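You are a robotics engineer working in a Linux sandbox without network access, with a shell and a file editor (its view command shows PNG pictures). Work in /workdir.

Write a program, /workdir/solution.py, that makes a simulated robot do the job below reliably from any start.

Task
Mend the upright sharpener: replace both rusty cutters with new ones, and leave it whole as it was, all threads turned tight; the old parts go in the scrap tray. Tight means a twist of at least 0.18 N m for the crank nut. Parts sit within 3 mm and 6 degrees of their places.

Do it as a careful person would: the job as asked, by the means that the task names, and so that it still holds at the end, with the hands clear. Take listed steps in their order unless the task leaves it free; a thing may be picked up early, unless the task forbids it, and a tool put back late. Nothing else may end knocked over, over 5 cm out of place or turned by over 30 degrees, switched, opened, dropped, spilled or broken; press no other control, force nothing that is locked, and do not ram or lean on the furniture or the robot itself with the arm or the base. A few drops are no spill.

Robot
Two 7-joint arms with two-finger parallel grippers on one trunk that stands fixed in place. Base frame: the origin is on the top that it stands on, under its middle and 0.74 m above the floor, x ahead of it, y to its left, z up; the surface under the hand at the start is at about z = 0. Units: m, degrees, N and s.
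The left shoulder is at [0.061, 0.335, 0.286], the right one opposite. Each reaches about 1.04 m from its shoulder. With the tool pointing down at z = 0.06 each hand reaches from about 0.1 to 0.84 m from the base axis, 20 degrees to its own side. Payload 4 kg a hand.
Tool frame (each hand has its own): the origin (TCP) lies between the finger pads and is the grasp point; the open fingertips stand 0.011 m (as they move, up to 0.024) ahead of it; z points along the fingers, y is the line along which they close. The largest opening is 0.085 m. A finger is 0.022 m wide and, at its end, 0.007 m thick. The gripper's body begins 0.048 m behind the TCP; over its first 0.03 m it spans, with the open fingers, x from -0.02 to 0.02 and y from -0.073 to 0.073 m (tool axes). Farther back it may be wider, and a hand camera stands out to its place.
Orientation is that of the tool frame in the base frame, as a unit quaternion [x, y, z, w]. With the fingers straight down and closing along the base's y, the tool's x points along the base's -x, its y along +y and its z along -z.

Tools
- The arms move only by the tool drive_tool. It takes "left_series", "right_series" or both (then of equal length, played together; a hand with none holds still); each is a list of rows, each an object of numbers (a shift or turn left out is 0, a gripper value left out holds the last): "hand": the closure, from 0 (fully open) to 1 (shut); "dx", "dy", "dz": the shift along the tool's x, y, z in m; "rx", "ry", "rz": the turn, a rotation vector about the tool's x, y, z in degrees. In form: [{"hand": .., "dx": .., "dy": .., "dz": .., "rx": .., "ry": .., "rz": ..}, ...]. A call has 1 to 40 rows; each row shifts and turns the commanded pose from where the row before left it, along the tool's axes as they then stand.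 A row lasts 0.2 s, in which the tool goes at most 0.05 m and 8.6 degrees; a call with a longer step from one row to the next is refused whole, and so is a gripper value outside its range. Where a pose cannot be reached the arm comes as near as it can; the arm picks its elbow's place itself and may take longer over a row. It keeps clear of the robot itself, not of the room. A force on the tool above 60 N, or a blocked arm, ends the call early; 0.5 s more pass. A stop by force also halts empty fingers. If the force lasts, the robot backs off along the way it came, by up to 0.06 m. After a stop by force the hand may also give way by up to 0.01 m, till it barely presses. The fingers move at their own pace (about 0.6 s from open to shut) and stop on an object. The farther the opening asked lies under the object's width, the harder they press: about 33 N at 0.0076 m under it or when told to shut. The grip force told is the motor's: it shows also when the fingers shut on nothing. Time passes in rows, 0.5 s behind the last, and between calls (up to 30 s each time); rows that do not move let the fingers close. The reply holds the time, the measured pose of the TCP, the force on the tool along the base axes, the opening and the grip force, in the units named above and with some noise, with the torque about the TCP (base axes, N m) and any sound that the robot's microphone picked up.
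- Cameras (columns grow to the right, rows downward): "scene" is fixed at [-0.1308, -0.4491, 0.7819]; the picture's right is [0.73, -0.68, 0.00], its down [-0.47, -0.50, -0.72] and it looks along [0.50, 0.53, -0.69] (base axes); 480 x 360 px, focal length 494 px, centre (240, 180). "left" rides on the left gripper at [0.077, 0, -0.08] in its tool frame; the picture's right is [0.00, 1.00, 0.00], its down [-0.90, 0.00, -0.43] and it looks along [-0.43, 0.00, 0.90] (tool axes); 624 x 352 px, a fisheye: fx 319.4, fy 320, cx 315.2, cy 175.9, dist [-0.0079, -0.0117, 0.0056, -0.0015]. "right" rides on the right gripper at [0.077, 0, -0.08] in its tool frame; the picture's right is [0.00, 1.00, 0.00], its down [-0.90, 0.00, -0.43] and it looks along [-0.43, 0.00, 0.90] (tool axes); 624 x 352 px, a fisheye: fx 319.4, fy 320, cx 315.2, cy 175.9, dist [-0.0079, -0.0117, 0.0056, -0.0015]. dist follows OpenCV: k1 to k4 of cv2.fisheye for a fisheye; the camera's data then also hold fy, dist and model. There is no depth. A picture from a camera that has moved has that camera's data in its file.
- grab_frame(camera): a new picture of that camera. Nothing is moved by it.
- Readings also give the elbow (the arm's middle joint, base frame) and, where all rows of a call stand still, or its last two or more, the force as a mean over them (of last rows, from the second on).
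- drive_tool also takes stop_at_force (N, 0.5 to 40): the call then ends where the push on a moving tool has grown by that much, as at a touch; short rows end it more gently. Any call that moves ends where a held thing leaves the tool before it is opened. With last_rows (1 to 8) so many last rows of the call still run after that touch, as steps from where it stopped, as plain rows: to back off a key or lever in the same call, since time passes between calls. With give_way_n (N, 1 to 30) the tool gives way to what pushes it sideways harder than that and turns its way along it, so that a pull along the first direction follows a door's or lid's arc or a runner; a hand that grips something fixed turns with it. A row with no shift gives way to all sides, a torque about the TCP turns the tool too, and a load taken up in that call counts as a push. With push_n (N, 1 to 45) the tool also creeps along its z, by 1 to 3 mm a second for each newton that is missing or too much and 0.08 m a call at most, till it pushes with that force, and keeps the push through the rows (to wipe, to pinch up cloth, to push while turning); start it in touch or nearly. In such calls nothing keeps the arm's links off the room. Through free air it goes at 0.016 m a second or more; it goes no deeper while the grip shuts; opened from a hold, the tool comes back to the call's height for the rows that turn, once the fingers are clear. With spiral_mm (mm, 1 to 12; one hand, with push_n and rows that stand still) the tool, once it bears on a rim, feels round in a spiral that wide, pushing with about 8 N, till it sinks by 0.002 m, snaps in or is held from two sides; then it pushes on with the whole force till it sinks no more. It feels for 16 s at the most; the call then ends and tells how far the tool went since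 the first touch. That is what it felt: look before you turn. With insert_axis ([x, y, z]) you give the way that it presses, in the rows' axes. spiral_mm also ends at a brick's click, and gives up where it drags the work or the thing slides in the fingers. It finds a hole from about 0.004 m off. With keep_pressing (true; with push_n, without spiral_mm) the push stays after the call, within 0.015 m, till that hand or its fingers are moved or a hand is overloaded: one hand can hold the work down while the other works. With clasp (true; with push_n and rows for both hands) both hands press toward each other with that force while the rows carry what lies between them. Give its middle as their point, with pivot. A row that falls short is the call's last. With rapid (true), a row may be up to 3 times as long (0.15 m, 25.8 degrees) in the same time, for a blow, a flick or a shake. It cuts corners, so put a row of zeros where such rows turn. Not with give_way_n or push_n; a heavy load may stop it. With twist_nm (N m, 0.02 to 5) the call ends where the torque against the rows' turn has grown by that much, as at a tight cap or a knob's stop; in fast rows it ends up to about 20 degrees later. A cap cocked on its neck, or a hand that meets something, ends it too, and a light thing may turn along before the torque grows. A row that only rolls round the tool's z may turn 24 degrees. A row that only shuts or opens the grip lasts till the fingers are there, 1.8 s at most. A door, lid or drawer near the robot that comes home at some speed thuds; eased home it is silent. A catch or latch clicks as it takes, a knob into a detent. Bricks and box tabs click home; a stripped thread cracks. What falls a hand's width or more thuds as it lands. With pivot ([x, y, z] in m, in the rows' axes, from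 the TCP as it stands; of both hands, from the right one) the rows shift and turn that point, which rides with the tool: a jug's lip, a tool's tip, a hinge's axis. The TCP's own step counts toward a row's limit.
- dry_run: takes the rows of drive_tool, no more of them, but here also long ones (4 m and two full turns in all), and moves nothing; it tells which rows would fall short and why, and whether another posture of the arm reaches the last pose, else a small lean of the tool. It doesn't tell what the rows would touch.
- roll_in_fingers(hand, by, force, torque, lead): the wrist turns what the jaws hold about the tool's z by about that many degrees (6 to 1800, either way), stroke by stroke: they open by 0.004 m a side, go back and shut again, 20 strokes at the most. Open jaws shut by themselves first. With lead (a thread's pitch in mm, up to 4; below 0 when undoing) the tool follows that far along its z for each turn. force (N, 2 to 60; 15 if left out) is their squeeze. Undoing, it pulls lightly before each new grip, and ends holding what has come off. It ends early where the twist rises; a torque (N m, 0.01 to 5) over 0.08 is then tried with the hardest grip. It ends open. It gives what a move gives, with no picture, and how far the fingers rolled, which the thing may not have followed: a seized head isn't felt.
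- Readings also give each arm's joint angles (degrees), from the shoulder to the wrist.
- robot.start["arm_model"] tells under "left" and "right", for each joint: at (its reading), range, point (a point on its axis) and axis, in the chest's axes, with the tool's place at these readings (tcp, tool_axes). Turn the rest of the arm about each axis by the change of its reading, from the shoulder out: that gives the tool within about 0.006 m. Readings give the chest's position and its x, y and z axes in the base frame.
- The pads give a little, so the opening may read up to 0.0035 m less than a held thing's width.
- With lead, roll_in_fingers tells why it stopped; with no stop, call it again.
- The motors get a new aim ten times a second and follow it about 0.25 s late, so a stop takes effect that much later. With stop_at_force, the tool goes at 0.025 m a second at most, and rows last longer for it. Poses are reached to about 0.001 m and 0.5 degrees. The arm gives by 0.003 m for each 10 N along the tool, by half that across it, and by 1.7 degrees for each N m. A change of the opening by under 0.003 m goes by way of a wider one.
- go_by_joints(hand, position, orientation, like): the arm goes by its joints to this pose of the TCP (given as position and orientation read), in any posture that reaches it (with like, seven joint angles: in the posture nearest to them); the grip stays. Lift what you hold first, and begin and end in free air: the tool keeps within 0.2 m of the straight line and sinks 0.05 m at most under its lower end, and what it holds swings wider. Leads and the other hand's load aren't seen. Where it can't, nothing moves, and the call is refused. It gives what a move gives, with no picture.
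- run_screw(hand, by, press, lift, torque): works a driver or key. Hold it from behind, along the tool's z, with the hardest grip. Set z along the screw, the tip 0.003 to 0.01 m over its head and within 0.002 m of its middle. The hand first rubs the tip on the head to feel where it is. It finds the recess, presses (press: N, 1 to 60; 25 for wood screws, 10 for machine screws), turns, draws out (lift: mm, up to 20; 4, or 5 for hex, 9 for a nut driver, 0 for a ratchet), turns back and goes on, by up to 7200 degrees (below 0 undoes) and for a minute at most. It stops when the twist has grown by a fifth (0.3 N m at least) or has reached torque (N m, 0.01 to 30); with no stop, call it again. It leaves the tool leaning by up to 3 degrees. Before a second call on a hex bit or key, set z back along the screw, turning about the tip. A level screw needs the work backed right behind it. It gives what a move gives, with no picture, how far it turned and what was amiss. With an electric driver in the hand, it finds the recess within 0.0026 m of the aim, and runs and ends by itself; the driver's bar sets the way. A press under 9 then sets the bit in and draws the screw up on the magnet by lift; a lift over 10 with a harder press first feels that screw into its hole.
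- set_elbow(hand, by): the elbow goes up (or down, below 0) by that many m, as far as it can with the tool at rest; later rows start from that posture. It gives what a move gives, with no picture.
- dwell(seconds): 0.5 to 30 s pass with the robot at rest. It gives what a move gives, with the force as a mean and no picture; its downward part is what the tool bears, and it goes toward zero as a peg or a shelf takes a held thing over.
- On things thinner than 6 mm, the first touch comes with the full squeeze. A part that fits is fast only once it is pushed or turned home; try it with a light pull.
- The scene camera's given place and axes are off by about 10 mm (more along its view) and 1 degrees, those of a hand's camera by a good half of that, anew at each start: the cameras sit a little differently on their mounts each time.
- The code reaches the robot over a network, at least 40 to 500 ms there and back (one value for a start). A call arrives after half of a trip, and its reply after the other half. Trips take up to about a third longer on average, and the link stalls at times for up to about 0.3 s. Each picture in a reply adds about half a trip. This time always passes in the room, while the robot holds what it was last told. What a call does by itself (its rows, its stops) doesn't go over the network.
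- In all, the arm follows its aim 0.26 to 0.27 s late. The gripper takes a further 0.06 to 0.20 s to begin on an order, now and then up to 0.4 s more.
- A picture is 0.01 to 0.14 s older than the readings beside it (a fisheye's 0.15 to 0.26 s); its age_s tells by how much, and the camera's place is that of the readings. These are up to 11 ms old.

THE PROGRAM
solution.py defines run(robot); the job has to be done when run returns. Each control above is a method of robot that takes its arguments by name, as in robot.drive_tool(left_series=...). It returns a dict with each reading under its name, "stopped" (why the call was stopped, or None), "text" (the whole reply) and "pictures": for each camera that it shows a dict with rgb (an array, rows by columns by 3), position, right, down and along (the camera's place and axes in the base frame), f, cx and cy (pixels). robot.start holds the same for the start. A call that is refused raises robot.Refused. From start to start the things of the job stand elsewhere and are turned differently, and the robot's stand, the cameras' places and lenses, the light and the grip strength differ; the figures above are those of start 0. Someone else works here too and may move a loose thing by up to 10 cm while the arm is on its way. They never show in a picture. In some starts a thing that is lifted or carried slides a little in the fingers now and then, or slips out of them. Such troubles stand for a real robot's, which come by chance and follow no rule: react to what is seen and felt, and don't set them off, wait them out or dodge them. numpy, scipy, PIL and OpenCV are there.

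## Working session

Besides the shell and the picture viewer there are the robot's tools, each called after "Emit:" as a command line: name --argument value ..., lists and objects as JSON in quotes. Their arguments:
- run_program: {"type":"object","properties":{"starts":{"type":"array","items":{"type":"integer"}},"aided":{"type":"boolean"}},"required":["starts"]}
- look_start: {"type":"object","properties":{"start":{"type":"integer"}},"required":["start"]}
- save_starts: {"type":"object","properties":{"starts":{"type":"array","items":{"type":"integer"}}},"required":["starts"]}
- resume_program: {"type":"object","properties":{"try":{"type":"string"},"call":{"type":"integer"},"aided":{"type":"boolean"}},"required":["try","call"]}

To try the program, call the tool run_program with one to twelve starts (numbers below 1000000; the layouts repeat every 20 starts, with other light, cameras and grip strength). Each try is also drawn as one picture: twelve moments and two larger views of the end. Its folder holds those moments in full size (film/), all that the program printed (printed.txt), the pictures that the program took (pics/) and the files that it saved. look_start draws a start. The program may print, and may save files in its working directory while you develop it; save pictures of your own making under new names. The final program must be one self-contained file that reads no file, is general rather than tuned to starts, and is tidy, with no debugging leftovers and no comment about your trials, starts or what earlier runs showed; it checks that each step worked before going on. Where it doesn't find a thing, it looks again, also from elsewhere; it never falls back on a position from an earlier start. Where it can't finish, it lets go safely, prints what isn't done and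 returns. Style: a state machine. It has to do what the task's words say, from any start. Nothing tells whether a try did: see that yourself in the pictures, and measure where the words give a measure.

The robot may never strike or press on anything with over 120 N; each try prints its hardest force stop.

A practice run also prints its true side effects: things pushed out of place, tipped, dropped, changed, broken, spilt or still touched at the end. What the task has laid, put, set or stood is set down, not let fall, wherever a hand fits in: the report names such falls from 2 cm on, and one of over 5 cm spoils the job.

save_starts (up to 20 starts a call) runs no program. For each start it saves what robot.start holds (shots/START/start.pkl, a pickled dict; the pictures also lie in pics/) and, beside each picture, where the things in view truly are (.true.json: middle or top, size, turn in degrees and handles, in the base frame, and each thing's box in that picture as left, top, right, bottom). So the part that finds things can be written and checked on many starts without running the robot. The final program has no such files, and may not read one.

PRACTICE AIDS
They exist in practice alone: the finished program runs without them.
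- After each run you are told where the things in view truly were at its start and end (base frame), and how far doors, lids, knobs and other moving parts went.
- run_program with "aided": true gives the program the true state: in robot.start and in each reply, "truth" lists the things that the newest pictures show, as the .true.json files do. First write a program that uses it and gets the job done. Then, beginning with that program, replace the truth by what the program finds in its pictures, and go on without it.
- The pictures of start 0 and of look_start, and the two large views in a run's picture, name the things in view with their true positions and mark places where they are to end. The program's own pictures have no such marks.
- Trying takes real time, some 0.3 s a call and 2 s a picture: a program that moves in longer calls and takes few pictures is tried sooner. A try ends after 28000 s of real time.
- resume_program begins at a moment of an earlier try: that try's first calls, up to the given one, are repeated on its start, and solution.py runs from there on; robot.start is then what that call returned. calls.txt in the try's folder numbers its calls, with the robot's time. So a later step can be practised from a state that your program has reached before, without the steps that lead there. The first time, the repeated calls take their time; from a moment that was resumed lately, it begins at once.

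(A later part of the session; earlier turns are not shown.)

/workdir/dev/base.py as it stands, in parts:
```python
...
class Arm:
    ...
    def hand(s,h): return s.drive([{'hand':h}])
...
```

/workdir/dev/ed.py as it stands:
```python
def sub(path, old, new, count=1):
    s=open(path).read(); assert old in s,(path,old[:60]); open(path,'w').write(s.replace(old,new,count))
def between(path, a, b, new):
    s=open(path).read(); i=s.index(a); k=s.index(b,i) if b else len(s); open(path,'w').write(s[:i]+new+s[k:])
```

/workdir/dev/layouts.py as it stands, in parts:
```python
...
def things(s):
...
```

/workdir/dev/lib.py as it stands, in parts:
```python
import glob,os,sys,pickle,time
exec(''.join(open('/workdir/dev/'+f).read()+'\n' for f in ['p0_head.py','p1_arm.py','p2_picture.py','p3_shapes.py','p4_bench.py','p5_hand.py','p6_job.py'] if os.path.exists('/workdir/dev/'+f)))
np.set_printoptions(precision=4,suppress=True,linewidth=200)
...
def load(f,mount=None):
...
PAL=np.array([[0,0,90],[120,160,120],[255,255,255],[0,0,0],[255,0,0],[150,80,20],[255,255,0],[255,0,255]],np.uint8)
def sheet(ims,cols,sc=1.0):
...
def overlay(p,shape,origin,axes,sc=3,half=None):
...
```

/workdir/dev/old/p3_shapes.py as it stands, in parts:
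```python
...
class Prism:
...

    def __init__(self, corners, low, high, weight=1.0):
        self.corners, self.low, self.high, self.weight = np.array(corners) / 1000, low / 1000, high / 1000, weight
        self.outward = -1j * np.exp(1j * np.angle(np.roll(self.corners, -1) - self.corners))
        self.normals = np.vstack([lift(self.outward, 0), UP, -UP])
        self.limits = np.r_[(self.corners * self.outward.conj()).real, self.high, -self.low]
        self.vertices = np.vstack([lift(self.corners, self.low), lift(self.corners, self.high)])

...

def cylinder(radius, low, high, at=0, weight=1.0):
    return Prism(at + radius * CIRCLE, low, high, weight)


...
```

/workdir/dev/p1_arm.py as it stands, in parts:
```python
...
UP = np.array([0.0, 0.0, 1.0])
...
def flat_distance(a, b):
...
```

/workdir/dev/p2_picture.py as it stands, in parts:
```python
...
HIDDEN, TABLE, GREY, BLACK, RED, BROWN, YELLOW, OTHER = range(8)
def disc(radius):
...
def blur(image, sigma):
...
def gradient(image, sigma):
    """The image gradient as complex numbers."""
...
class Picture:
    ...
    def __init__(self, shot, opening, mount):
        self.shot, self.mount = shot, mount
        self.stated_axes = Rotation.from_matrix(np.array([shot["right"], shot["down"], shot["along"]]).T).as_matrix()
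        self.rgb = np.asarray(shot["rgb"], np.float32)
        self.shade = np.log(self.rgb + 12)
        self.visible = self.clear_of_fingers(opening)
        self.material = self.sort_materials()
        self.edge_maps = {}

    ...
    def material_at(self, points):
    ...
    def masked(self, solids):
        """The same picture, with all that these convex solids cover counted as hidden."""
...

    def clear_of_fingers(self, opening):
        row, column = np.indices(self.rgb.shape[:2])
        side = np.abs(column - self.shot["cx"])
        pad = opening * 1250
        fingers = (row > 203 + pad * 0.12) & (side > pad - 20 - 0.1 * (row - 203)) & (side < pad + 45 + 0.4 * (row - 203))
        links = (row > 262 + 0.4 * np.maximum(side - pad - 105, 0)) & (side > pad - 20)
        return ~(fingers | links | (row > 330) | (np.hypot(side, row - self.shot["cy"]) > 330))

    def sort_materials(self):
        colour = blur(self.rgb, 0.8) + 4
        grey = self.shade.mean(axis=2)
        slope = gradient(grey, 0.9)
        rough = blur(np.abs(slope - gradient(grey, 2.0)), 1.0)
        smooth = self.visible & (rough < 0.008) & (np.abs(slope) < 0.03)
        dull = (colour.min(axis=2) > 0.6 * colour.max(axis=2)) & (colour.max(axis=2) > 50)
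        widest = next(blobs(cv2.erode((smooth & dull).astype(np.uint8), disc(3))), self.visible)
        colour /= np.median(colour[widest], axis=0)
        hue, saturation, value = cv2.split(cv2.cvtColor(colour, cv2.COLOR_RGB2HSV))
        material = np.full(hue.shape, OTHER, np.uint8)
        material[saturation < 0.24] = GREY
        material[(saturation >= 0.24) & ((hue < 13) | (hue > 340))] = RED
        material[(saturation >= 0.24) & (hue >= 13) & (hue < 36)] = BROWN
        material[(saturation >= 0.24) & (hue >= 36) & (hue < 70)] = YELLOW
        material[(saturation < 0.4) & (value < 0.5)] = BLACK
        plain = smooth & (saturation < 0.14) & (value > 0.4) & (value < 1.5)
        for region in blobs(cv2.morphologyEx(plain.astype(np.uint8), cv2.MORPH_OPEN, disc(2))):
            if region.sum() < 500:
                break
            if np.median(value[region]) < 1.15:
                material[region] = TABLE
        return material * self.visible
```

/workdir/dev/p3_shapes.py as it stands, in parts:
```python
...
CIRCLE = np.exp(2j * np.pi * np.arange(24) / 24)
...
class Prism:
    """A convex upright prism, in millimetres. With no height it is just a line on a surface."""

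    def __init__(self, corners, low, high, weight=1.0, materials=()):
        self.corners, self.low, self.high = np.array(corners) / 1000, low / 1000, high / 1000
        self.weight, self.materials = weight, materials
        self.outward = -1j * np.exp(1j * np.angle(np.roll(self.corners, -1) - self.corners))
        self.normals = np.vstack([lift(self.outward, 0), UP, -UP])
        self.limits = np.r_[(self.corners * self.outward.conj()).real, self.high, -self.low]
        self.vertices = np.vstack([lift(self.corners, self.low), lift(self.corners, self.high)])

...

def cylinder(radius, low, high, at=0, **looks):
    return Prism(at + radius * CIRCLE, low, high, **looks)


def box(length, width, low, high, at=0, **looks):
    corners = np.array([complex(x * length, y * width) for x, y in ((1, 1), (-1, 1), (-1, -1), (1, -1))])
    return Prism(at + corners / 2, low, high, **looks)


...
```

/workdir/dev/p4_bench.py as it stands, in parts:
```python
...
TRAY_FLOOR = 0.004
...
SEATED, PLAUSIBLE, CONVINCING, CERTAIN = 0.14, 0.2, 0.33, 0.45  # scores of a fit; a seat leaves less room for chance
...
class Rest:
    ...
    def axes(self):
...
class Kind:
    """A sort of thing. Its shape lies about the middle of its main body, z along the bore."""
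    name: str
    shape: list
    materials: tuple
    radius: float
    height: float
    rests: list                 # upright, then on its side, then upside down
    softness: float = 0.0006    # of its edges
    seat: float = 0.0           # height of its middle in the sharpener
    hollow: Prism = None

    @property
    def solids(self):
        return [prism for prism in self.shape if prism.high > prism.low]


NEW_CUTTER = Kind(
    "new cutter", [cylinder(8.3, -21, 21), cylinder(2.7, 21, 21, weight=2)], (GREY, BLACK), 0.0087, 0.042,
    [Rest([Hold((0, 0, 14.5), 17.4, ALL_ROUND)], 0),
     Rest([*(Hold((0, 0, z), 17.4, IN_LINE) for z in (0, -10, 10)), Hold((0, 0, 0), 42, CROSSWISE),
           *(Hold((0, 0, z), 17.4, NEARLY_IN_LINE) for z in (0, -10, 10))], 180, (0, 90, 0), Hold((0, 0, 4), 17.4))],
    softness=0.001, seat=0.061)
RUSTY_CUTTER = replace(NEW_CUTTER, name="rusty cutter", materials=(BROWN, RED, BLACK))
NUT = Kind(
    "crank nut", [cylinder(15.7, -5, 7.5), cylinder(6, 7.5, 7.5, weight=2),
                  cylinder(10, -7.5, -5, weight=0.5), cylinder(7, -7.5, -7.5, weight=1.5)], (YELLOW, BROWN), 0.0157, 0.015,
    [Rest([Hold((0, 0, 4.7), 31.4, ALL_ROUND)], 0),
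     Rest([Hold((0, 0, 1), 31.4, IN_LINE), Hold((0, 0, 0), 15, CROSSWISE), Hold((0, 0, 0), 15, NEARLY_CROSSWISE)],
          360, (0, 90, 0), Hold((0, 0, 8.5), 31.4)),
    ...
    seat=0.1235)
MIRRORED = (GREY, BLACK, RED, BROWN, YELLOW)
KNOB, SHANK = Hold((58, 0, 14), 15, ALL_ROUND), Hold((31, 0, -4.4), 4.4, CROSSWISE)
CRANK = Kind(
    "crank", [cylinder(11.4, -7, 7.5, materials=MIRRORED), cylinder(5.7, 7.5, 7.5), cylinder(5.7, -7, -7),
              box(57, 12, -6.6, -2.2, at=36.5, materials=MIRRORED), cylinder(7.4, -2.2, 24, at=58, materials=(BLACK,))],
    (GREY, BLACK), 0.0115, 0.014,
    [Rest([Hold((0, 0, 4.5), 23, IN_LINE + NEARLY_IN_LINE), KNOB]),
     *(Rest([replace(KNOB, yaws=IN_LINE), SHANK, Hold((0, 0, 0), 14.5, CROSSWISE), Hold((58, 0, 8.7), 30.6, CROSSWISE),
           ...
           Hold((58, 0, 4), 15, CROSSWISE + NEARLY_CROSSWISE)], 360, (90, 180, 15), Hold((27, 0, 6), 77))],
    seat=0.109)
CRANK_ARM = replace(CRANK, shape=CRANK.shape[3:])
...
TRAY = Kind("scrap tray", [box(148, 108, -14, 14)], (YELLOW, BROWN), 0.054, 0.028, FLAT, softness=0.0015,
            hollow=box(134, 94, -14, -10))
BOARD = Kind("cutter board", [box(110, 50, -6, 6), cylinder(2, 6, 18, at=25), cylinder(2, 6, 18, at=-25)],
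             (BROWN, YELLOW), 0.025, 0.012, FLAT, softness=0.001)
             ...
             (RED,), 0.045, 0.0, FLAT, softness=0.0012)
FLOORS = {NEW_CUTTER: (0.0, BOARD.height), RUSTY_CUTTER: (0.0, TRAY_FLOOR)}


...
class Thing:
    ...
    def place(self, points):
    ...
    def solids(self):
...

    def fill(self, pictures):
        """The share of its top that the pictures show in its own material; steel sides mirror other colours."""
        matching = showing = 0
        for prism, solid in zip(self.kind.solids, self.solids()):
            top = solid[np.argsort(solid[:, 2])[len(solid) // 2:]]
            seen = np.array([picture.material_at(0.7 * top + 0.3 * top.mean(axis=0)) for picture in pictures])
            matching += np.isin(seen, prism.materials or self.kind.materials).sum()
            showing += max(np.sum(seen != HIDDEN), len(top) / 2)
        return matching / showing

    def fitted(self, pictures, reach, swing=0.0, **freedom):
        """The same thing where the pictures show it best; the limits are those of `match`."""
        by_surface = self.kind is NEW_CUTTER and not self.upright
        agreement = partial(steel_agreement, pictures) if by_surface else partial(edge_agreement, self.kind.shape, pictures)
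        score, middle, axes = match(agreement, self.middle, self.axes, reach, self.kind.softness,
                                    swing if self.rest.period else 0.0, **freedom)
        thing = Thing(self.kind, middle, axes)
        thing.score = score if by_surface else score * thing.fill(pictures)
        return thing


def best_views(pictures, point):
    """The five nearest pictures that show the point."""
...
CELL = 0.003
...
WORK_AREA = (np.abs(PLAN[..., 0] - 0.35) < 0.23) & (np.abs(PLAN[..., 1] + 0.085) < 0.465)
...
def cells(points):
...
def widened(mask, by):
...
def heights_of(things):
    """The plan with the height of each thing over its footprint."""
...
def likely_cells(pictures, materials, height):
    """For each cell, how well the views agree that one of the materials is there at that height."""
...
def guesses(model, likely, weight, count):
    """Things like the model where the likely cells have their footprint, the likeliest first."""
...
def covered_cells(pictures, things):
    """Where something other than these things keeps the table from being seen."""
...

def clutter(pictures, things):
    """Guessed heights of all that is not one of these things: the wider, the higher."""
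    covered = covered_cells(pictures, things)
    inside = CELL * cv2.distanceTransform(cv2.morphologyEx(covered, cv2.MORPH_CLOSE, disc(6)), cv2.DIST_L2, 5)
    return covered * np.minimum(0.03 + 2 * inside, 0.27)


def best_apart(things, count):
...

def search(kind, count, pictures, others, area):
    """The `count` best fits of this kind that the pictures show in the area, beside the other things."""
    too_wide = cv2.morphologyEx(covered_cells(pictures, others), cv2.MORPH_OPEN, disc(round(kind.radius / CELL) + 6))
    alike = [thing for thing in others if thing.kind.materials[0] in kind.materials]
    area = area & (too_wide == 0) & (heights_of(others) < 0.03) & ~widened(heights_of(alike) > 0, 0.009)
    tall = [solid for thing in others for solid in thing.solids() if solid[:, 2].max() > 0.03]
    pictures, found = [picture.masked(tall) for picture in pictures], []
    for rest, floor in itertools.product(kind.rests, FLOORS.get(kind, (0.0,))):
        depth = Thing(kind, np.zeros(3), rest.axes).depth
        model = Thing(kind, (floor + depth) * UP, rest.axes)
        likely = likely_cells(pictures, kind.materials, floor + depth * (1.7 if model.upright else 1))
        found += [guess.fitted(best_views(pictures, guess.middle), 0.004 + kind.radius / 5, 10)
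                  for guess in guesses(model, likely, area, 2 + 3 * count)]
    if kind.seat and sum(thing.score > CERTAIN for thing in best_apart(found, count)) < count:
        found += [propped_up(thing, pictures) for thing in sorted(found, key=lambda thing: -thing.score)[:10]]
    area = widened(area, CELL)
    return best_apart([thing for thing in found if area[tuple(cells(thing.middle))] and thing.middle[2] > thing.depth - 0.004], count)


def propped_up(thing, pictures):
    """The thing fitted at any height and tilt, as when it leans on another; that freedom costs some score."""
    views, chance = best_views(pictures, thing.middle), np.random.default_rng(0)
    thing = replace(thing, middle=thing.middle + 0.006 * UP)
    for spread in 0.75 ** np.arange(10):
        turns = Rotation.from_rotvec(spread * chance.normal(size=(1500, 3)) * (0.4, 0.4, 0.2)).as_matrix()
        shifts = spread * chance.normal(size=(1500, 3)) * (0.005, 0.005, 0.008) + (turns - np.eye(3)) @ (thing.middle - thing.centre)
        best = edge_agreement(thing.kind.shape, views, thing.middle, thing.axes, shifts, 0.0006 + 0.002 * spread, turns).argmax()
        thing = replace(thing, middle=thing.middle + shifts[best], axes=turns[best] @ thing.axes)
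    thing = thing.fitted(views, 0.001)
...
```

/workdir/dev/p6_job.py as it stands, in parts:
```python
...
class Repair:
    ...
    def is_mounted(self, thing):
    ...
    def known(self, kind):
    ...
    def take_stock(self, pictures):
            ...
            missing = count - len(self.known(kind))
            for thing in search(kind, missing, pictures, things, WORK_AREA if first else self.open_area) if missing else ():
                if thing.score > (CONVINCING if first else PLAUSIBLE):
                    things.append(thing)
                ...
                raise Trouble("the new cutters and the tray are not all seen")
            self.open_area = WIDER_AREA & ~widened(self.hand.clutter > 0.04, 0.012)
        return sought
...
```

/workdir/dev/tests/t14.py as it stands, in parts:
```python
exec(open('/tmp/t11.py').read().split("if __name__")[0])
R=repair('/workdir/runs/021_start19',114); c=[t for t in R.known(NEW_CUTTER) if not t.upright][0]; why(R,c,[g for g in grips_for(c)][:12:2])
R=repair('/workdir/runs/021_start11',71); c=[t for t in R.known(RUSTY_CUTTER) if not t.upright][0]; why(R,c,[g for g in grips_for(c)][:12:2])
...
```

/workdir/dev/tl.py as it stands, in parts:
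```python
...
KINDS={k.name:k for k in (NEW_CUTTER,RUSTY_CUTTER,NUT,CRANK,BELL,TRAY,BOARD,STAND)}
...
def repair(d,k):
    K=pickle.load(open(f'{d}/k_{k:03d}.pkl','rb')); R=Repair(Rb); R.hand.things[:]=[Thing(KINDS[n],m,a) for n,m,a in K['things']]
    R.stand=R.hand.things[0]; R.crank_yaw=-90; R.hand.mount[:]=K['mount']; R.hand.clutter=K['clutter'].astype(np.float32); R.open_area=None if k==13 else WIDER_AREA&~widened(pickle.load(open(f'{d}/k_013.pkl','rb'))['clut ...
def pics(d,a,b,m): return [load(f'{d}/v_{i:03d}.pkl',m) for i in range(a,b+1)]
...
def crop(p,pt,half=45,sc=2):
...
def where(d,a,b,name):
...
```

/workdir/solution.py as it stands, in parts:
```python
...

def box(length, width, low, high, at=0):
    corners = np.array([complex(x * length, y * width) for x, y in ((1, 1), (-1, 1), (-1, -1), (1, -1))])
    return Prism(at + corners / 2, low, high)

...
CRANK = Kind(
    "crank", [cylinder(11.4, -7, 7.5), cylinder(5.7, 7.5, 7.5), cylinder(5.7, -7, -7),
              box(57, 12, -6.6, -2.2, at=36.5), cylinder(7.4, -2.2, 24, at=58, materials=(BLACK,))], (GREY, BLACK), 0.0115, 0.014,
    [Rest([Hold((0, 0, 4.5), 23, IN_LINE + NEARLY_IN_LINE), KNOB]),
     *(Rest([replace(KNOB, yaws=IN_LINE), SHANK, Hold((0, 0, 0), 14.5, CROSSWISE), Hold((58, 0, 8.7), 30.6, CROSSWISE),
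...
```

```bash
cd /workdir/dev && python3 - <<'E'
exec(open('/workdir/dev/ed.py').read())
sub('p3_shapes.py','''def box(length, width, low, high, at=0, **looks):''','''def box(length, width, low, high, at=0):''')
sub('p3_shapes.py','''Prism(at + corners / 2, low, high, **looks)''','''Prism(at + corners / 2, low, high)''')
sub('p3_shapes.py','''weight=1.0, materials=()):''','''weight=1.0):''')
sub('p3_shapes.py','''        self.weight, self.materials = weight, materials
''','''        self.weight = weight
''')
sub('p3_shapes.py','''def cylinder(radius, low, high, at=0, **looks):
    return Prism(at + radius * CIRCLE, low, high, **looks)''','''def cylinder(radius, low, high, at=0, weight=1.0):
    return Prism(at + radius * CIRCLE, low, high, weight)''')
sub('p4_bench.py','''MIRRORED = (GREY, BLACK, RED, BROWN, YELLOW)
''','')
sub('p4_bench.py','''[cylinder(11.4, -7, 7.5, materials=MIRRORED), cylinder(5.7, 7.5, 7.5), cylinder(5.7, -7, -7),
              box(57, 12, -6.6, -2.2, at=36.5, materials=MIRRORED), cylinder(7.4, -2.2, 24, at=58, materials=(BLACK,))],
    (GREY, BLACK), 0.0115, 0.014,
''','''[cylinder(11.4, -7, 7.5), cylinder(5.7, 7.5, 7.5), cylinder(5.7, -7, -7),
              box(57, 12, -6.6, -2.2, at=36.5), cylinder(7.4, -2.2, 24, at=58)], (GREY, BLACK), 0.0115, 0.014,
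''')
sub('p4_bench.py','''    seat=0.109)''','''    seat=0.109, black_core=cylinder(4, 5, 20, at=58))''')
sub('p4_bench.py','''    hollow: Prism = None
''','''    hollow: Prism = None
    black_core: Prism = None
''')
between('p4_bench.py','    def fill(self','    def fitted(','''    def fill(self, pictures):
        """The share of its black core, or else its top, that shows in the right material; steel sides mirror other colours."""
        if self.kind.black_core:
            spots, materials = self.place(self.kind.black_core.vertices), (BLACK,)
        else:
            tops = [solid[np.argsort(solid[:, 2])[len(solid) // 2:]] for solid in self.solids()]
            spots, materials = np.vstack([0.7 * top + 0.3 * top.mean(axis=0) for top in tops]), self.kind.materials
        seen = np.array([picture.material_at(spots) for picture in pictures])
        return np.isin(seen, materials).sum() / max(np.sum(seen != HIDDEN), len(spots) / 2)

''')
between('p4_bench.py','def search(','def propped_up','''def search(kind, count, pictures, others, area):
    """The `count` best fits of this kind that the pictures show in the area, beside or on the other things."""
    alike = [thing for thing in others if thing.kind.materials[0] in kind.materials]
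    area = area & (heights_of(others) < 0.03)
    apart = area & ~widened(heights_of(alike) > 0, 0.009)
    tall = [solid for thing in others for solid in thing.solids() if solid[:, 2].max() > 0.03]
    pictures, found = [picture.masked(tall) for picture in pictures], []
    for rest, floor in itertools.product(kind.rests, FLOORS.get(kind, (0.0,))):
        depth = Thing(kind, np.zeros(3), rest.axes).depth
        model = Thing(kind, (floor + depth) * UP, rest.axes)
        likely = likely_cells(pictures, kind.materials, floor + depth * (1.7 if model.upright else 1))
        found += [guess.fitted(best_views(pictures, guess.middle), 0.004 + kind.radius / 5, 10)
                  for guess in guesses(model, likely, apart, 2 + 3 * count)]
    if kind.seat and sum(thing.score > CERTAIN for thing in best_apart(found, count)) < count:
        found += [propped_up(thing, pictures) for thing in sorted(found, key=lambda thing: -thing.score)[:12]]
    area = widened(apart, CELL)
    return best_apart([thing for thing in found if area[tuple(cells(thing.centre))] and thing.middle[2] > thing.depth - 0.004], count)


''')
E
grep -n "too_wide\|covered_cells" p*.py; cat /tmp/t2.py; cat /tmp/t21.py | head -40
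```

```text
p4_bench.py:252:def covered_cells(pictures, things):
p4_bench.py:262:    covered = covered_cells(pictures, things)
exec(open('/workdir/dev/lib.py').read())
M=pickle.load(open('mounts.pkl','rb'))
ims=[];CERTAIN=0
for d in SETS:
    m=M[d][0]; S=loadset(d,'s*',m); C=loadset(d,'c*',m); P=S+C
    st=Thing(STAND,M[d][1],turn('z',-90)); things=[st]+[Thing(k,st.middle+k.seat*UP,st.axes) for k in (BELL,CRANK,NUT)]
    t0=time.time(); print(d[-7:],end=' ')
    for kind,n in ((TRAY,1),(BOARD,1),(NEW_CUTTER,2)):
        area=WORK_AREA&(heights_of([t for t in things if t.kind in (STAND,TRAY)])==0)
        F=search(kind,n+1,P,things,WORK_AREA); T=truths(d,kind.name)
        print(kind.name[:9],[('%.2f'%f.score,'%.1f'%(1000*min([flat_distance(f.middle,t['centre']) for t in T] or [9])),'U%.0f'%(f.middle[2]*1000) if f.upright else 'L') for f in F],end=' ')
        things+=F[:n]
    t1=time.time(); H=np.maximum(clutter(P,things),heights_of(things)); R=Room(H); print('%.1f %.1f'%(t1-t0,time.time()-t1))
    im=cv2.applyColorMap((np.sqrt(H/0.27)*255).astype(np.uint8),cv2.COLORMAP_VIRIDIS)[::-1,::-1,::-1]; ims.append(im)
sheet(ims,3,1.1)
exec(open('/tmp/t11.py').read().split("if __name__")[0])
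import collections
def layouts():
    seen=set()
    for f in sorted(glob.glob('/workdir/runs/0*/k_013.pkl'),reverse=True):
        d=f[:-10]; s=int(d.split('start')[1])%20
        if s not in seen: seen.add(s); yield s,repair(d,13)
def fallen(R,rng,kind,rest):
    H=np.maximum(R.hand.clutter,heights_of(R.hand.things))
    while True:
        t=Thing(kind,np.zeros(3),rest.axes); m=R.stand.middle+rng.uniform(0.06,0.2)*heading(rng.uniform(0,360))+t.depth*UP
        t=t.moved(m,rng.uniform(-180,180))
        if not (H[heights_of([t])>0]>0).any(): return t
if __name__=='__main__':
    rng=np.random.default_rng(0); C=collections.defaultdict(list); bad=[]
    for s,R in layouts():
        R.hand.things[:]=[t for t in R.hand.things if t.kind not in (NUT,CRANK)]
        rooms=[R.hand.room()]; c=R.hand.clutter; R.hand.clutter=np.where(c>0,np.maximum(0.7*(c-0.03),0.01),0).astype(np.float32); rooms.append(R.hand.room()); R.hand.clutter=c
        for kind in (NEW_CUTTER,NUT,CRANK,BELL):
            for i,rest in enumerate(kind.rests):
                for _ in range(6):
                    t=fallen(R,rng,kind,rest); G=grips_for(t)
                    ok=[any(np.isfinite(R.hand.ease(room,g,t.middle,t.yaw)[0]) for g,_ in G) for room in rooms]; C[kind.name,i].append(ok)
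                    if not ok[1]: bad.append((s,kind.name,i,t.middle,t.yaw))
    for k,v in C.items(): print(k,np.mean(v,axis=0))
    pickle.dump(bad,open('/tmp/bad.pkl','wb'))
```

```bash
cd /workdir/dev && python3 - <<'E'
exec(open('/workdir/dev/ed.py').read())
between('p4_bench.py','def search(','def propped_up','''def level_guesses(kind, count, pictures, floor, area):
    """Things of this kind that may rest on a floor of that height, in each of its ways to lie."""
    for rest in kind.rests if area.any() else ():
        depth = Thing(kind, np.zeros(3), rest.axes).depth
        model = Thing(kind, (floor + depth) * UP, rest.axes)
        likely = likely_cells(pictures, kind.materials, floor + depth * (1.7 if model.upright else 1))
        yield from guesses(model, likely, area, count)


def search(kind, count, pictures, others, area):
    """The `count` best fits of this kind that the pictures show in the area, beside or on the other things."""
    def fits(guessed):
        return [guess.fitted(best_views(pictures, guess.middle), 0.004 + kind.radius / 5, 10) for guess in guessed]

    def unsure():
        return kind.seat and sum(thing.score > CERTAIN for thing in best_apart(found, count)) < count

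    heights = heights_of(others)
    alike = widened(heights_of([thing for thing in others if thing.kind.materials[0] in kind.materials]) > 0, 0.009)
    tall = [solid for thing in others for solid in thing.solids() if solid[:, 2].max() > 0.03]
    area, pictures = area & (heights < 0.03), [picture.masked(tall) for picture in pictures]
    found = fits(level_guesses(kind, 2 + 3 * count, pictures, 0.0, area & ~alike))
    for floor in (TRAY_FLOOR, BOARD.height) if unsure() else ():
        patterned = [picture.patterned() for picture in pictures]
        found += fits(level_guesses(kind, 1 + count, patterned, floor, area & (np.abs(heights - floor) < 0.002)))
    if unsure():
        found += [propped_up(thing, pictures) for thing in sorted(found, key=lambda thing: -thing.score)[:12]]
    area = widened(area, CELL)
    return best_apart([thing for thing in found if area[tuple(cells(thing.centre))] and thing.middle[2] > thing.depth - 0.004], count)


''')
sub('p4_bench.py','''FLOORS = {NEW_CUTTER: (0.0, BOARD.height), RUSTY_CUTTER: (0.0, TRAY_FLOOR)}
''','')
sub('p4_bench.py','''def clutter(pictures''','''def area_for(kind, pictures, things):
    """The work area, without all that is too wide to be of this kind."""
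    return WORK_AREA & (cv2.morphologyEx(covered_cells(pictures, things), cv2.MORPH_OPEN, disc(round(kind.radius / CELL) + 6)) == 0)


def clutter(pictures''')
sub('p6_job.py','''            for thing in search(kind, missing, pictures, things, WORK_AREA if first else self.open_area) if missing else ():
''','''            area = area_for(kind, pictures, things) if first else self.open_area
            for thing in search(kind, missing, pictures, things, area) if missing else ():
''')
sub('p6_job.py','''WIDER_AREA & ~widened(self.hand.clutter > 0.04, 0.012)''','''WIDER_AREA & (self.hand.clutter < 0.045)''')
sub('p2_picture.py','''        self.material = self.sort_materials()
''','''        self.smooth = self.smooth_surfaces()
        self.material = self.sort_materials()
''')
sub('p2_picture.py','''    def clear_of_fingers(self''','''    def patterned(self):
        """The same picture, with all plain surfaces counted as table: a part stands out even on its own colour."""
        picture = copy.copy(self)
        plain = cv2.morphologyEx((self.smooth & self.visible).astype(np.uint8), cv2.MORPH_OPEN, disc(3))
        picture.material = np.where(plain, TABLE, self.material)
        return picture

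    def clear_of_fingers(self''')
sub('p2_picture.py','''    def sort_materials(self):
        colour = blur(self.rgb, 0.8) + 4
        grey = self.shade.mean(axis=2)
        slope = gradient(grey, 0.9)
        rough = blur(np.abs(slope - gradient(grey, 2.0)), 1.0)
        smooth = self.visible & (rough < 0.008) & (np.abs(slope) < 0.03)
''','''    def smooth_surfaces(self):
        grey = self.shade.mean(axis=2)
        slope = gradient(grey, 0.9)
        rough = blur(np.abs(slope - gradient(grey, 2.0)), 1.0)
        return self.visible & (rough < 0.008) & (np.abs(slope) < 0.03)

    def sort_materials(self):
        colour = blur(self.rgb, 0.8) + 4
''')
sub('p2_picture.py','(smooth & dull)','(self.smooth & dull)')
sub('p2_picture.py','plain = smooth & (sat','plain = self.smooth & (sat')
sub('tl.py',"WIDER_AREA&~widened(pickle.load(open(f'{d}/k_013.pkl','rb'))['clutter']>0.04,0.012)","WIDER_AREA&(pickle.load(open(f'{d}/k_013.pkl','rb'))['clutter']<0.045)")
E
cat > /tmp/t29.py <<'E'
exec(open('/workdir/dev/tl.py').read())
def centre(t): return t.place(np.array([0.0275,0,0.0085])) if t.kind is CRANK else t.middle
def tilt(t): return math.degrees(math.acos(np.clip(t.axes[2,2],-1,1)))
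cases=pickle.load(open('/workdir/dev/cases.pkl','rb'))[int(sys.argv[1])::int(sys.argv[2])]
for d,a,k,name,T in cases:
    if len(sys.argv)>3 and not any(x in d+str(k)+name for x in sys.argv[3:]): continue
    R=repair(d,k); P=pics(d,a,k,R.hand.mount); K=KINDS[name]; T=[t for t in T if t['centre'][2]<0.055]
    if not T: continue
    others=[t for t in R.hand.things if t.kind is not K or R.is_mounted(t)]
    t0=time.time(); CERTAIN=0.45; F=search(K,len(T)+1,P,others,R.open_area); out=[]
    for f in F:
        t=min(T,key=lambda t:np.linalg.norm(centre(f)-t['centre'])); e=1000*np.linalg.norm(centre(f)-t['centre'])
        dt=abs(tilt(f)-t['tilt']); dt=min(dt,abs(180-tilt(f)-t['tilt'])) if 'cutter' in name else dt
        out.append('%.2f'%f.score+(' ok' if e<4 and dt<10 else ' off%.0f/%.0f'%(e,dt) if e<25 else ' X(%.2f,%.2f)'%tuple(f.middle[:2])))
    print(d[14:],k,name[:9],'|',', '.join(out),'%.0fs'%(time.time()-t0),flush=True)
E
cd /tmp; export OMP_NUM_THREADS=1 OPENBLAS_NUM_THREADS=1; (python3 t29.py 0 2 > o0.txt 2>&1 &) ; timeout 570 python3 t29.py 1 2 > o1.txt 2>&1; sort o0.txt o1.txt | sed 's/_start/s/'
```

```text
021s11 107 new cutte | 0.35 ok, 0.14 X(0.09,0.28) 13s
021s11 26 crank nut | 0.71 ok, 0.33 X(0.08,-0.66) 16s
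021s11 39 crank | 0.28 ok, 0.10 X(0.06,0.02) 28s
021s11 58 rusty cut | 0.70 ok, 0.27 X(0.32,-0.06) 5s
021s11 71 rusty cut | 0.69 ok, 0.27 X(0.31,-0.07) 13s
021s13 53 new cutte | 0.59 ok, 0.57 ok, 0.35 X(0.39,-0.19) 16s
021s18 27 crank | 0.26 ok, 0.02 off1/75 25s
021s18 61 bell hous | 0.57 ok, 0.11 X(0.66,-0.08) 15s
021s18 76 bell hous | 0.55 ok, 0.02 X(0.39,-0.15) 15s
021s19 28 bell hous | 0.58 off13/0, 0.05 X(0.52,-0.18) 13s
021s19 48 rusty cut | 0.66 ok, 0.63 ok, 0.33 X(0.36,0.04) 19s
021s19 63 rusty cut | 0.68 ok, 0.65 ok, 0.34 X(0.37,0.05) 19s
021s19 84 new cutte | 0.35 X(0.20,-0.03), 0.35 X(0.20,-0.05) 17s
024s14 28 bell hous | 0.63 ok, 0.08 X(0.47,0.02) 24s
024s14 53 rusty cut | 0.65 ok, 0.65 ok, 0.30 X(0.37,0.00) 21s
024s17 26 crank nut | 0.56 off2/180, 0.36 X(0.17,-0.23) 22s
024s8 36 rusty cut | 0.72 ok, 0.46 ok, 0.22 X(0.36,-0.16) 8s
024s8 87 crank | 0.27 ok, 0.08 X(0.07,-0.03) 39s
024s9 27 crank | 0.24 X(0.25,-0.62), 0.11 X(0.22,-0.61) 31s
027s17 26 crank nut | 0.57 off1/180, 0.36 X(0.17,-0.23) 17s
027s17 72 bell hous | 0.39 ok, 0.02 X(0.47,-0.26) 20s
027s2 34 rusty cut | 0.62 ok, 0.24 X(0.37,0.02) 16s
027s2 60 new cutte | 0.56 ok, 0.50 ok, 0.43 X(0.21,-0.03) 17s
027s8 27 crank | 0.35 ok, 0.06 ok 27s
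027s8 53 rusty cut | 0.53 ok, 0.46 ok, 0.23 X(0.37,-0.17) 15s
027s8 98 crank nut | 0.61 ok, 0.32 X(0.22,-0.42) 17s
027s9 27 crank | 0.32 ok, 0.24 X(0.19,-0.61) 29s
027s9 45 bell hous | 0.55 ok, 0.21 X(0.66,0.19) 22s
027s9 74 new cutte | 0.63 ok, 0.54 ok, 0.19 X(0.09,-0.29) 17s
027s9 96 new cutte | 0.34 off7/1, 0.26 X(0.24,-0.60) 19s
028s1 28 bell hous | 0.16 off18/90, 0.09 X(0.06,0.14) 22s
028s10 101 new cutte | 0.52 ok, 0.44 ok, 0.42 X(0.18,0.14) 21s
028s10 127 new cutte | 0.51 ok, 0.46 ok, 0.37 X(0.18,0.14) 23s
028s10 147 new cutte | 0.67 off4/1, 0.50 ok, 0.37 X(0.18,0.14) 26s
028s10 173 new cutte | 0.58 ok, 0.52 ok, 0.40 X(0.18,0.14) 18s
028s10 193 new cutte | 0.48 ok, 0.39 ok, 0.37 X(0.18,0.14) 18s
028s10 238 new cutte | 0.48 ok, 0.42 X(0.18,0.14) 17s
028s10 34 rusty cut | 0.62 ok, 0.26 X(0.37,0.09) 20s
028s10 60 new cutte | 0.60 ok, 0.54 ok, 0.40 X(0.18,0.14) 22s
028s10 80 new cutte | 0.60 ok, 0.49 ok, 0.35 X(0.18,0.13) 20s
028s11 26 crank nut | 0.34 X(0.08,-0.66), 0.28 ok 22s
028s11 44 crank | 0.23 ok, 0.13 X(0.06,0.02) 41s
028s12 105 new cutte | 0.43 ok, 0.42 X(0.21,-0.03), 0.37 off6/1 22s
028s12 144 new cutte | 0.60 ok, 0.44 ok, 0.43 X(0.21,-0.03) 21s
028s12 164 new cutte | 0.58 ok, 0.42 X(0.21,-0.03), 0.42 ok 20s
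028s12 184 new cutte | 0.45 ok, 0.45 ok, 0.43 X(0.21,-0.03) 21s
028s12 205 new cutte | 0.44 ok, 0.44 X(0.20,-0.03), 0.35 X(0.20,-0.05) 18s
028s12 231 new cutte | 0.56 ok, 0.42 X(0.21,-0.03), 0.34 X(0.20,-0.05) 18s
028s12 34 rusty cut | 0.67 ok, 0.32 X(0.25,-0.52) 23s
028s12 60 new cutte | 0.53 ok, 0.49 ok, 0.43 X(0.21,-0.03) 22s
028s12 80 new cutte | 0.47 ok, 0.45 ok, 0.41 X(0.21,-0.03) 20s
```

```bash
pgrep -af t29; cd /tmp; sort o0.txt o1.txt | sed 's/_start/s/' | tail -n +53; cat > /tmp/t30.py <<'E'
exec(open('/workdir/dev/tl.py').read())
ims=[]
for run,k,pt in (('028_start12',205,(0.205,-0.03,0.02)),('028_start10',238,(0.18,0.14,0.02)),('028_start11',26,(0.08,-0.66,0.008)),('024_start9',27,(0.25,-0.62,0.01)),('021_start19',48,(0.36,0.04,0.02)),('021_start19',84,(0.484,0.224,0.009))):
    d='/workdir/runs/'+run; R=repair(d,k); P=pics(d,k-12,k,R.hand.mount); V=best_views(P,np.array(pt)); print(run,len(V))
    ims+=([crop(p,pt,45) for p in V]+[np.zeros((180,180,3),np.uint8)]*5)[:5]
sheet(ims,5)
E
rm -f m.png; python3 t30.py
```

```text
028s17 26 crank nut | 0.70 ok, 0.37 X(0.23,-0.26) 23s
028s17 66 crank nut | 0.44 ok, 0.38 X(0.17,-0.23) 14s
028s3 106 crank nut | 0.60 off1/180, 0.35 X(0.23,-0.39) 22s
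028s3 166 crank nut | 0.65 ok, 0.28 X(0.31,-0.24) 21s
028s3 206 crank nut | 0.52 off1/180, 0.23 X(0.30,-0.38) 19s
028s3 46 crank nut | 0.59 off1/180, 0.34 X(0.23,-0.39) 25s
028s5 104 bell hous | 0.51 ok, 0.03 X(0.57,-0.12) 23s
028s5 54 bell hous | 0.60 ok, 0.06 X(0.56,-0.11) 21s
028_start12 5
028_start10 5
028_start11 2
024_start9 2
021_start19 5
021_start19 4
```

View /tmp/m.png

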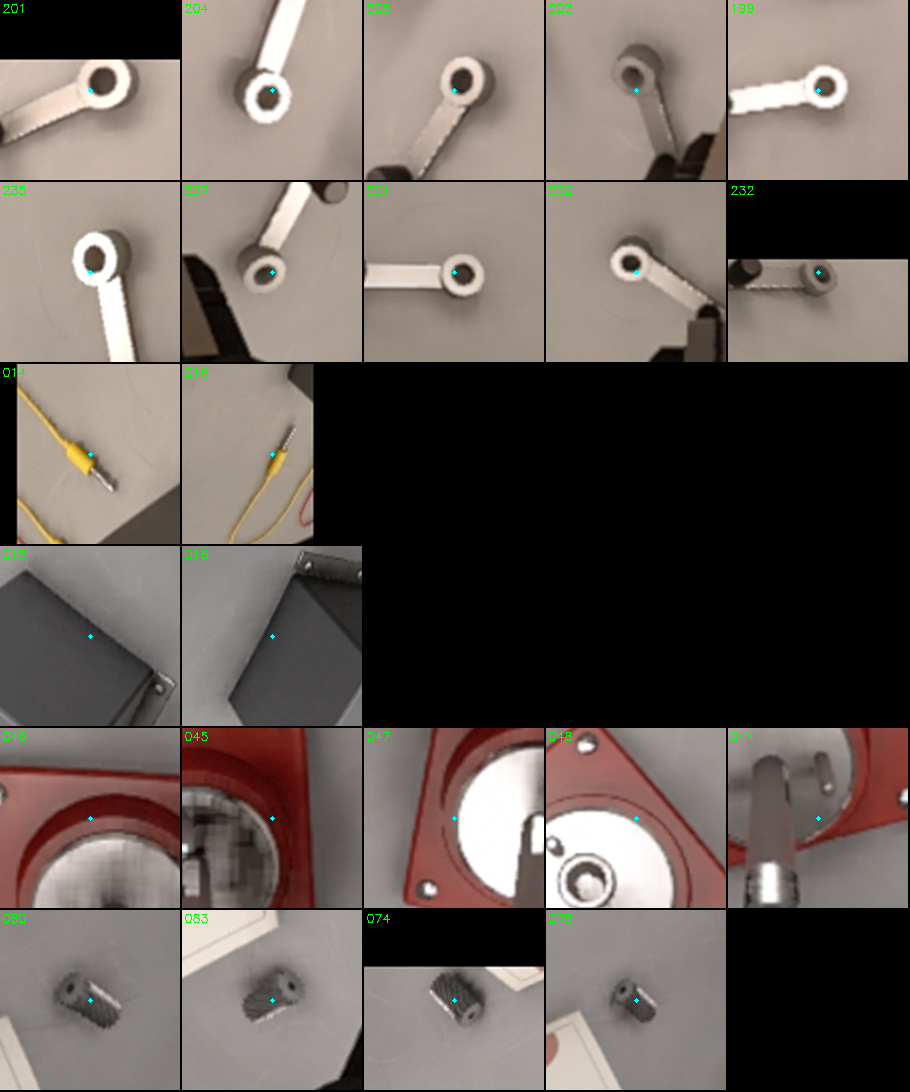

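```bash
cd /workdir/dev && pkill -f t29.py; python3 - <<'E'
exec(open('/workdir/dev/ed.py').read())
between('p4_bench.py','def level_guesses(','def propped_up','''def level_guesses(kind, count, pictures, floor, area):
    """Things of this kind that may rest on a floor of that height, in each of its ways to lie."""
    weight = area * blur(area.astype(np.float32), 3)
    for rest in kind.rests:
        depth = Thing(kind, np.zeros(3), rest.axes).depth
        model = Thing(kind, (floor + depth) * UP, rest.axes)
        likely = likely_cells(pictures, kind.materials, floor + depth * (1.7 if model.upright else 1))
        yield from guesses(model, likely, weight, count)


def search(kind, count, pictures, others, area):
    """The `count` best fits of this kind that the pictures show in the area, beside or on the other things."""
    def fits(guessed):
        return [guess.fitted(best_views(pictures, guess.middle), 0.004 + kind.radius / 5, 10) for guess in guessed]

    def unsure():
        return kind.seat and sum(thing.score > CERTAIN for thing in best_apart(found, count)) < count

    floors = heights_of([thing for thing in others if not thing.kind.seat])
    alike = widened(heights_of([thing for thing in others if thing.kind.materials[0] in kind.materials]) > 0, 0.009)
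    tall = [solid for thing in others for solid in thing.solids() if solid[:, 2].max() > 0.03]
    area, pictures = area & (heights_of(others) < 0.03), [picture.masked(tall) for picture in pictures]
    found = fits(level_guesses(kind, 2 + 3 * count, pictures, 0.0, area & ~alike))
    for floor in (TRAY_FLOOR, BOARD.height) if unsure() else ():
        patterned = [picture.patterned() for picture in pictures]
        found += fits(level_guesses(kind, 1 + count, patterned, floor, area & (np.abs(floors - floor) < 0.002)))
    if unsure():
        found += [propped_up(thing, pictures) for thing in sorted(found, key=lambda thing: -thing.score)[:12]]
    area = widened(area & (~alike | (floors > 0)), CELL)
    return best_apart([thing for thing in found if area[tuple(cells(thing.centre))] and thing.middle[2] > thing.depth - 0.004], count)


''')
sub('p6_job.py','''WIDER_AREA & (self.hand.clutter < 0.045)''','''WIDER_AREA & (self.hand.clutter == 0)''')
sub('tl.py',"['clutter']<0.045)","['clutter']==0)")
sub('p4_bench.py','''black_core=cylinder(4, 5, 20, at=58)''','''black_core=cylinder(4, 5, 20, at=58)''')
between('p4_bench.py','    def fill(self','    def fitted(','''    def fill(self, pictures):
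        """How much of its black core, or else its top, shows in the right material; steel sides mirror other colours."""
        if self.kind.black_core:
            spots, materials, enough = self.place(self.kind.black_core.vertices), (BLACK,), 0.6
        else:
            tops = [solid[np.argsort(solid[:, 2])[len(solid) // 2:]] for solid in self.solids()]
            spots, materials, enough = np.vstack([0.7 * top + 0.3 * top.mean(axis=0) for top in tops]), self.kind.materials, 1
        seen = np.array([picture.material_at(spots) for picture in pictures])
        return min(np.isin(seen, materials).sum() / max(np.sum(seen != HIDDEN), len(spots) / 2) / enough, 1.0)

''')
E
cd /tmp; sed -i 's/F=search(K,len(T)+1,P,others,R.open_area)/F=search(K,len(T)+1,P,others,R.open_area)/' t29.py; cat > run29.sh <<'E'
export OMP_NUM_THREADS=1 OPENBLAS_NUM_THREADS=1 OPENCV_FOR_THREADS_NUM=1
python3 /tmp/t29.py 0 2 "$@" > /tmp/o0.txt 2>&1 &
python3 /tmp/t29.py 1 2 "$@" > /tmp/o1.txt 2>&1; wait
sort /tmp/o0.txt /tmp/o1.txt | sed 's/_start/s/'
E
bash run29.sh crank bell 021_start19 028_start12205 028_start10238 027_start996 021_start11107
```

```text
021s11 107 new cutte | 0.35 ok, 0.10 X(0.22,0.11) 15s
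021s11 26 crank nut | 0.71 ok, 0.26 X(0.18,-0.26) 17s
021s11 39 crank | 0.35 ok, 0.16 X(0.41,-0.23) 28s
021s18 27 crank | 0.34 ok, 0.03 off1/75 27s
021s18 61 bell hous | 0.57 ok, 0.09 X(0.65,-0.08) 14s
021s18 76 bell hous | 0.55 ok, 0.04 X(0.63,-0.00) 11s
021s19 28 bell hous | 0.58 off13/0, 0.08 X(0.50,-0.00) 11s
021s19 48 rusty cut | 0.66 ok, 0.63 ok, 0.23 X(0.37,0.07) 14s
021s19 63 rusty cut | 0.68 ok, 0.65 ok, 0.30 X(0.37,0.02) 16s
021s19 84 new cutte | 0.33 off13/1, 0.29 off10/1 10s
024s14 28 bell hous | 0.63 ok, 0.02 X(0.51,-0.16) 12s
024s17 26 crank nut | 0.56 off2/180, 0.36 X(0.17,-0.23) 13s
024s8 87 crank | 0.35 ok, 0.05 off3/75 27s
024s9 27 crank | 0.31 ok, 0.20 X(0.16,-0.67) 23s
027s17 26 crank nut | 0.57 off1/180, 0.36 X(0.17,-0.23) 16s
027s17 72 bell hous | 0.39 ok 12s
027s8 27 crank | 0.52 ok, 0.17 off21/0 28s
027s8 98 crank nut | 0.61 ok, 0.30 X(0.31,-0.48) 15s
027s9 27 crank | 0.38 ok, 0.20 X(0.16,-0.66) 29s
027s9 45 bell hous | 0.55 ok, 0.05 X(0.64,0.20) 10s
027s9 96 new cutte | 0.34 off7/1, 0.17 off17/1 13s
028s1 28 bell hous | 0.31 X(0.02,0.16), 0.02 X(0.71,-0.30) 8s
028s10 238 new cutte | 0.48 ok, 0.18 off18/1 10s
028s11 26 crank nut | 0.28 ok, 0.25 X(0.18,-0.26) 15s
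028s11 44 crank | 0.31 ok, 0.11 X(0.07,-0.04) 23s
028s12 205 new cutte | 0.44 ok, 0.25 off4/8, 0.19 X(0.02,-0.30) 13s
028s17 120 crank nut | 0.40 X(0.16,-0.20), 0.38 X(0.17,-0.23) 13s
028s17 26 crank nut | 0.70 ok, 0.36 X(0.17,-0.21) 15s
028s17 46 crank nut | 0.65 ok, 0.38 X(0.16,-0.23) 15s
028s17 66 crank nut | 0.44 ok, 0.38 X(0.17,-0.23) 13s
028s17 92 crank nut | 0.64 ok, 0.37 X(0.17,-0.21) 14s
028s3 106 crank nut | 0.60 off1/180, 0.32 X(0.24,-0.39) 12s
028s3 146 crank nut | 0.58 ok, 0.32 X(0.23,-0.39) 14s
028s3 166 crank nut | 0.65 ok, 0.25 X(0.31,-0.38) 15s
028s3 186 crank nut | 0.55 off1/180, 0.26 X(0.30,-0.38) 15s
028s3 206 crank nut | 0.52 off1/180, 0.27 X(0.24,-0.38) 14s
028s3 26 crank nut | 0.62 off1/180, 0.27 X(0.30,-0.38) 14s
028s3 46 crank nut | 0.59 off1/180, 0.32 X(0.23,-0.39) 12s
028s3 86 crank nut | 0.59 ok, 0.26 X(0.24,-0.39) 13s
028s5 104 bell hous | 0.18 off4/63, 0.01 X(0.46,-0.08) 11s
028s5 54 bell hous | 0.60 ok, 0.02 X(0.46,-0.08) 11s
028s5 74 bell hous | 0.49 ok 13s
028s8 27 crank | 0.38 ok, 0.08 off17/70 27s
```

```bash
cd /tmp; cat > /tmp/t31.py <<'E'
exec(open('/workdir/dev/tl.py').read())
ims=[]
for run,k in (('028_start17',120),('028_start3',106),('028_start11',26)):
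    d='/workdir/runs/'+run; R=repair(d,k); P=pics(d,k-12,k,R.hand.mount); K=NUT
    others=[t for t in R.hand.things if t.kind is not K]; tray=R.known(TRAY)[0]
    F=[f for f in search(K,3,P,others,R.open_area) if flat_distance(f.middle,tray.middle)<0.1]
    for b in F[:1]:
        V=best_views(P,b.middle); print(run,(b.middle-tray.middle)@tray.axes+(0,0,.014),b.axes[2],b.score,b.fill(V),b.fill([v.patterned() for v in V]))
        ims+=[cv2.resize(overlay(v,K.shape,b.middle,b.axes,3,45),(240,240)) for v in V[:3]]
        q=copy.copy(V[0]); q.rgb=PAL[V[0].patterned().material].astype(np.float32); ims.append(cv2.resize(crop(q,b.middle,45),(240,240)))
sheet(ims,4)
E
rm -f m.png; python3 t31.py
```

```text
028_start17 [-0.0184  0.0533  0.0158] [-0.6778  0.4511  0.5805] 0.4044299058940235 1.0 1.0
028_start3 [-0.0772  0.0314  0.0116] [-0.6873 -0.1611  0.7083] 0.3192094289173059 0.9898477157360406 0.9898477157360406
028_start11 [ 0.0727 -0.0352  0.0127] [-0.4725 -0.6717  0.5707] 0.28142133610456793 0.7333333333333333 0.7333333333333333
```

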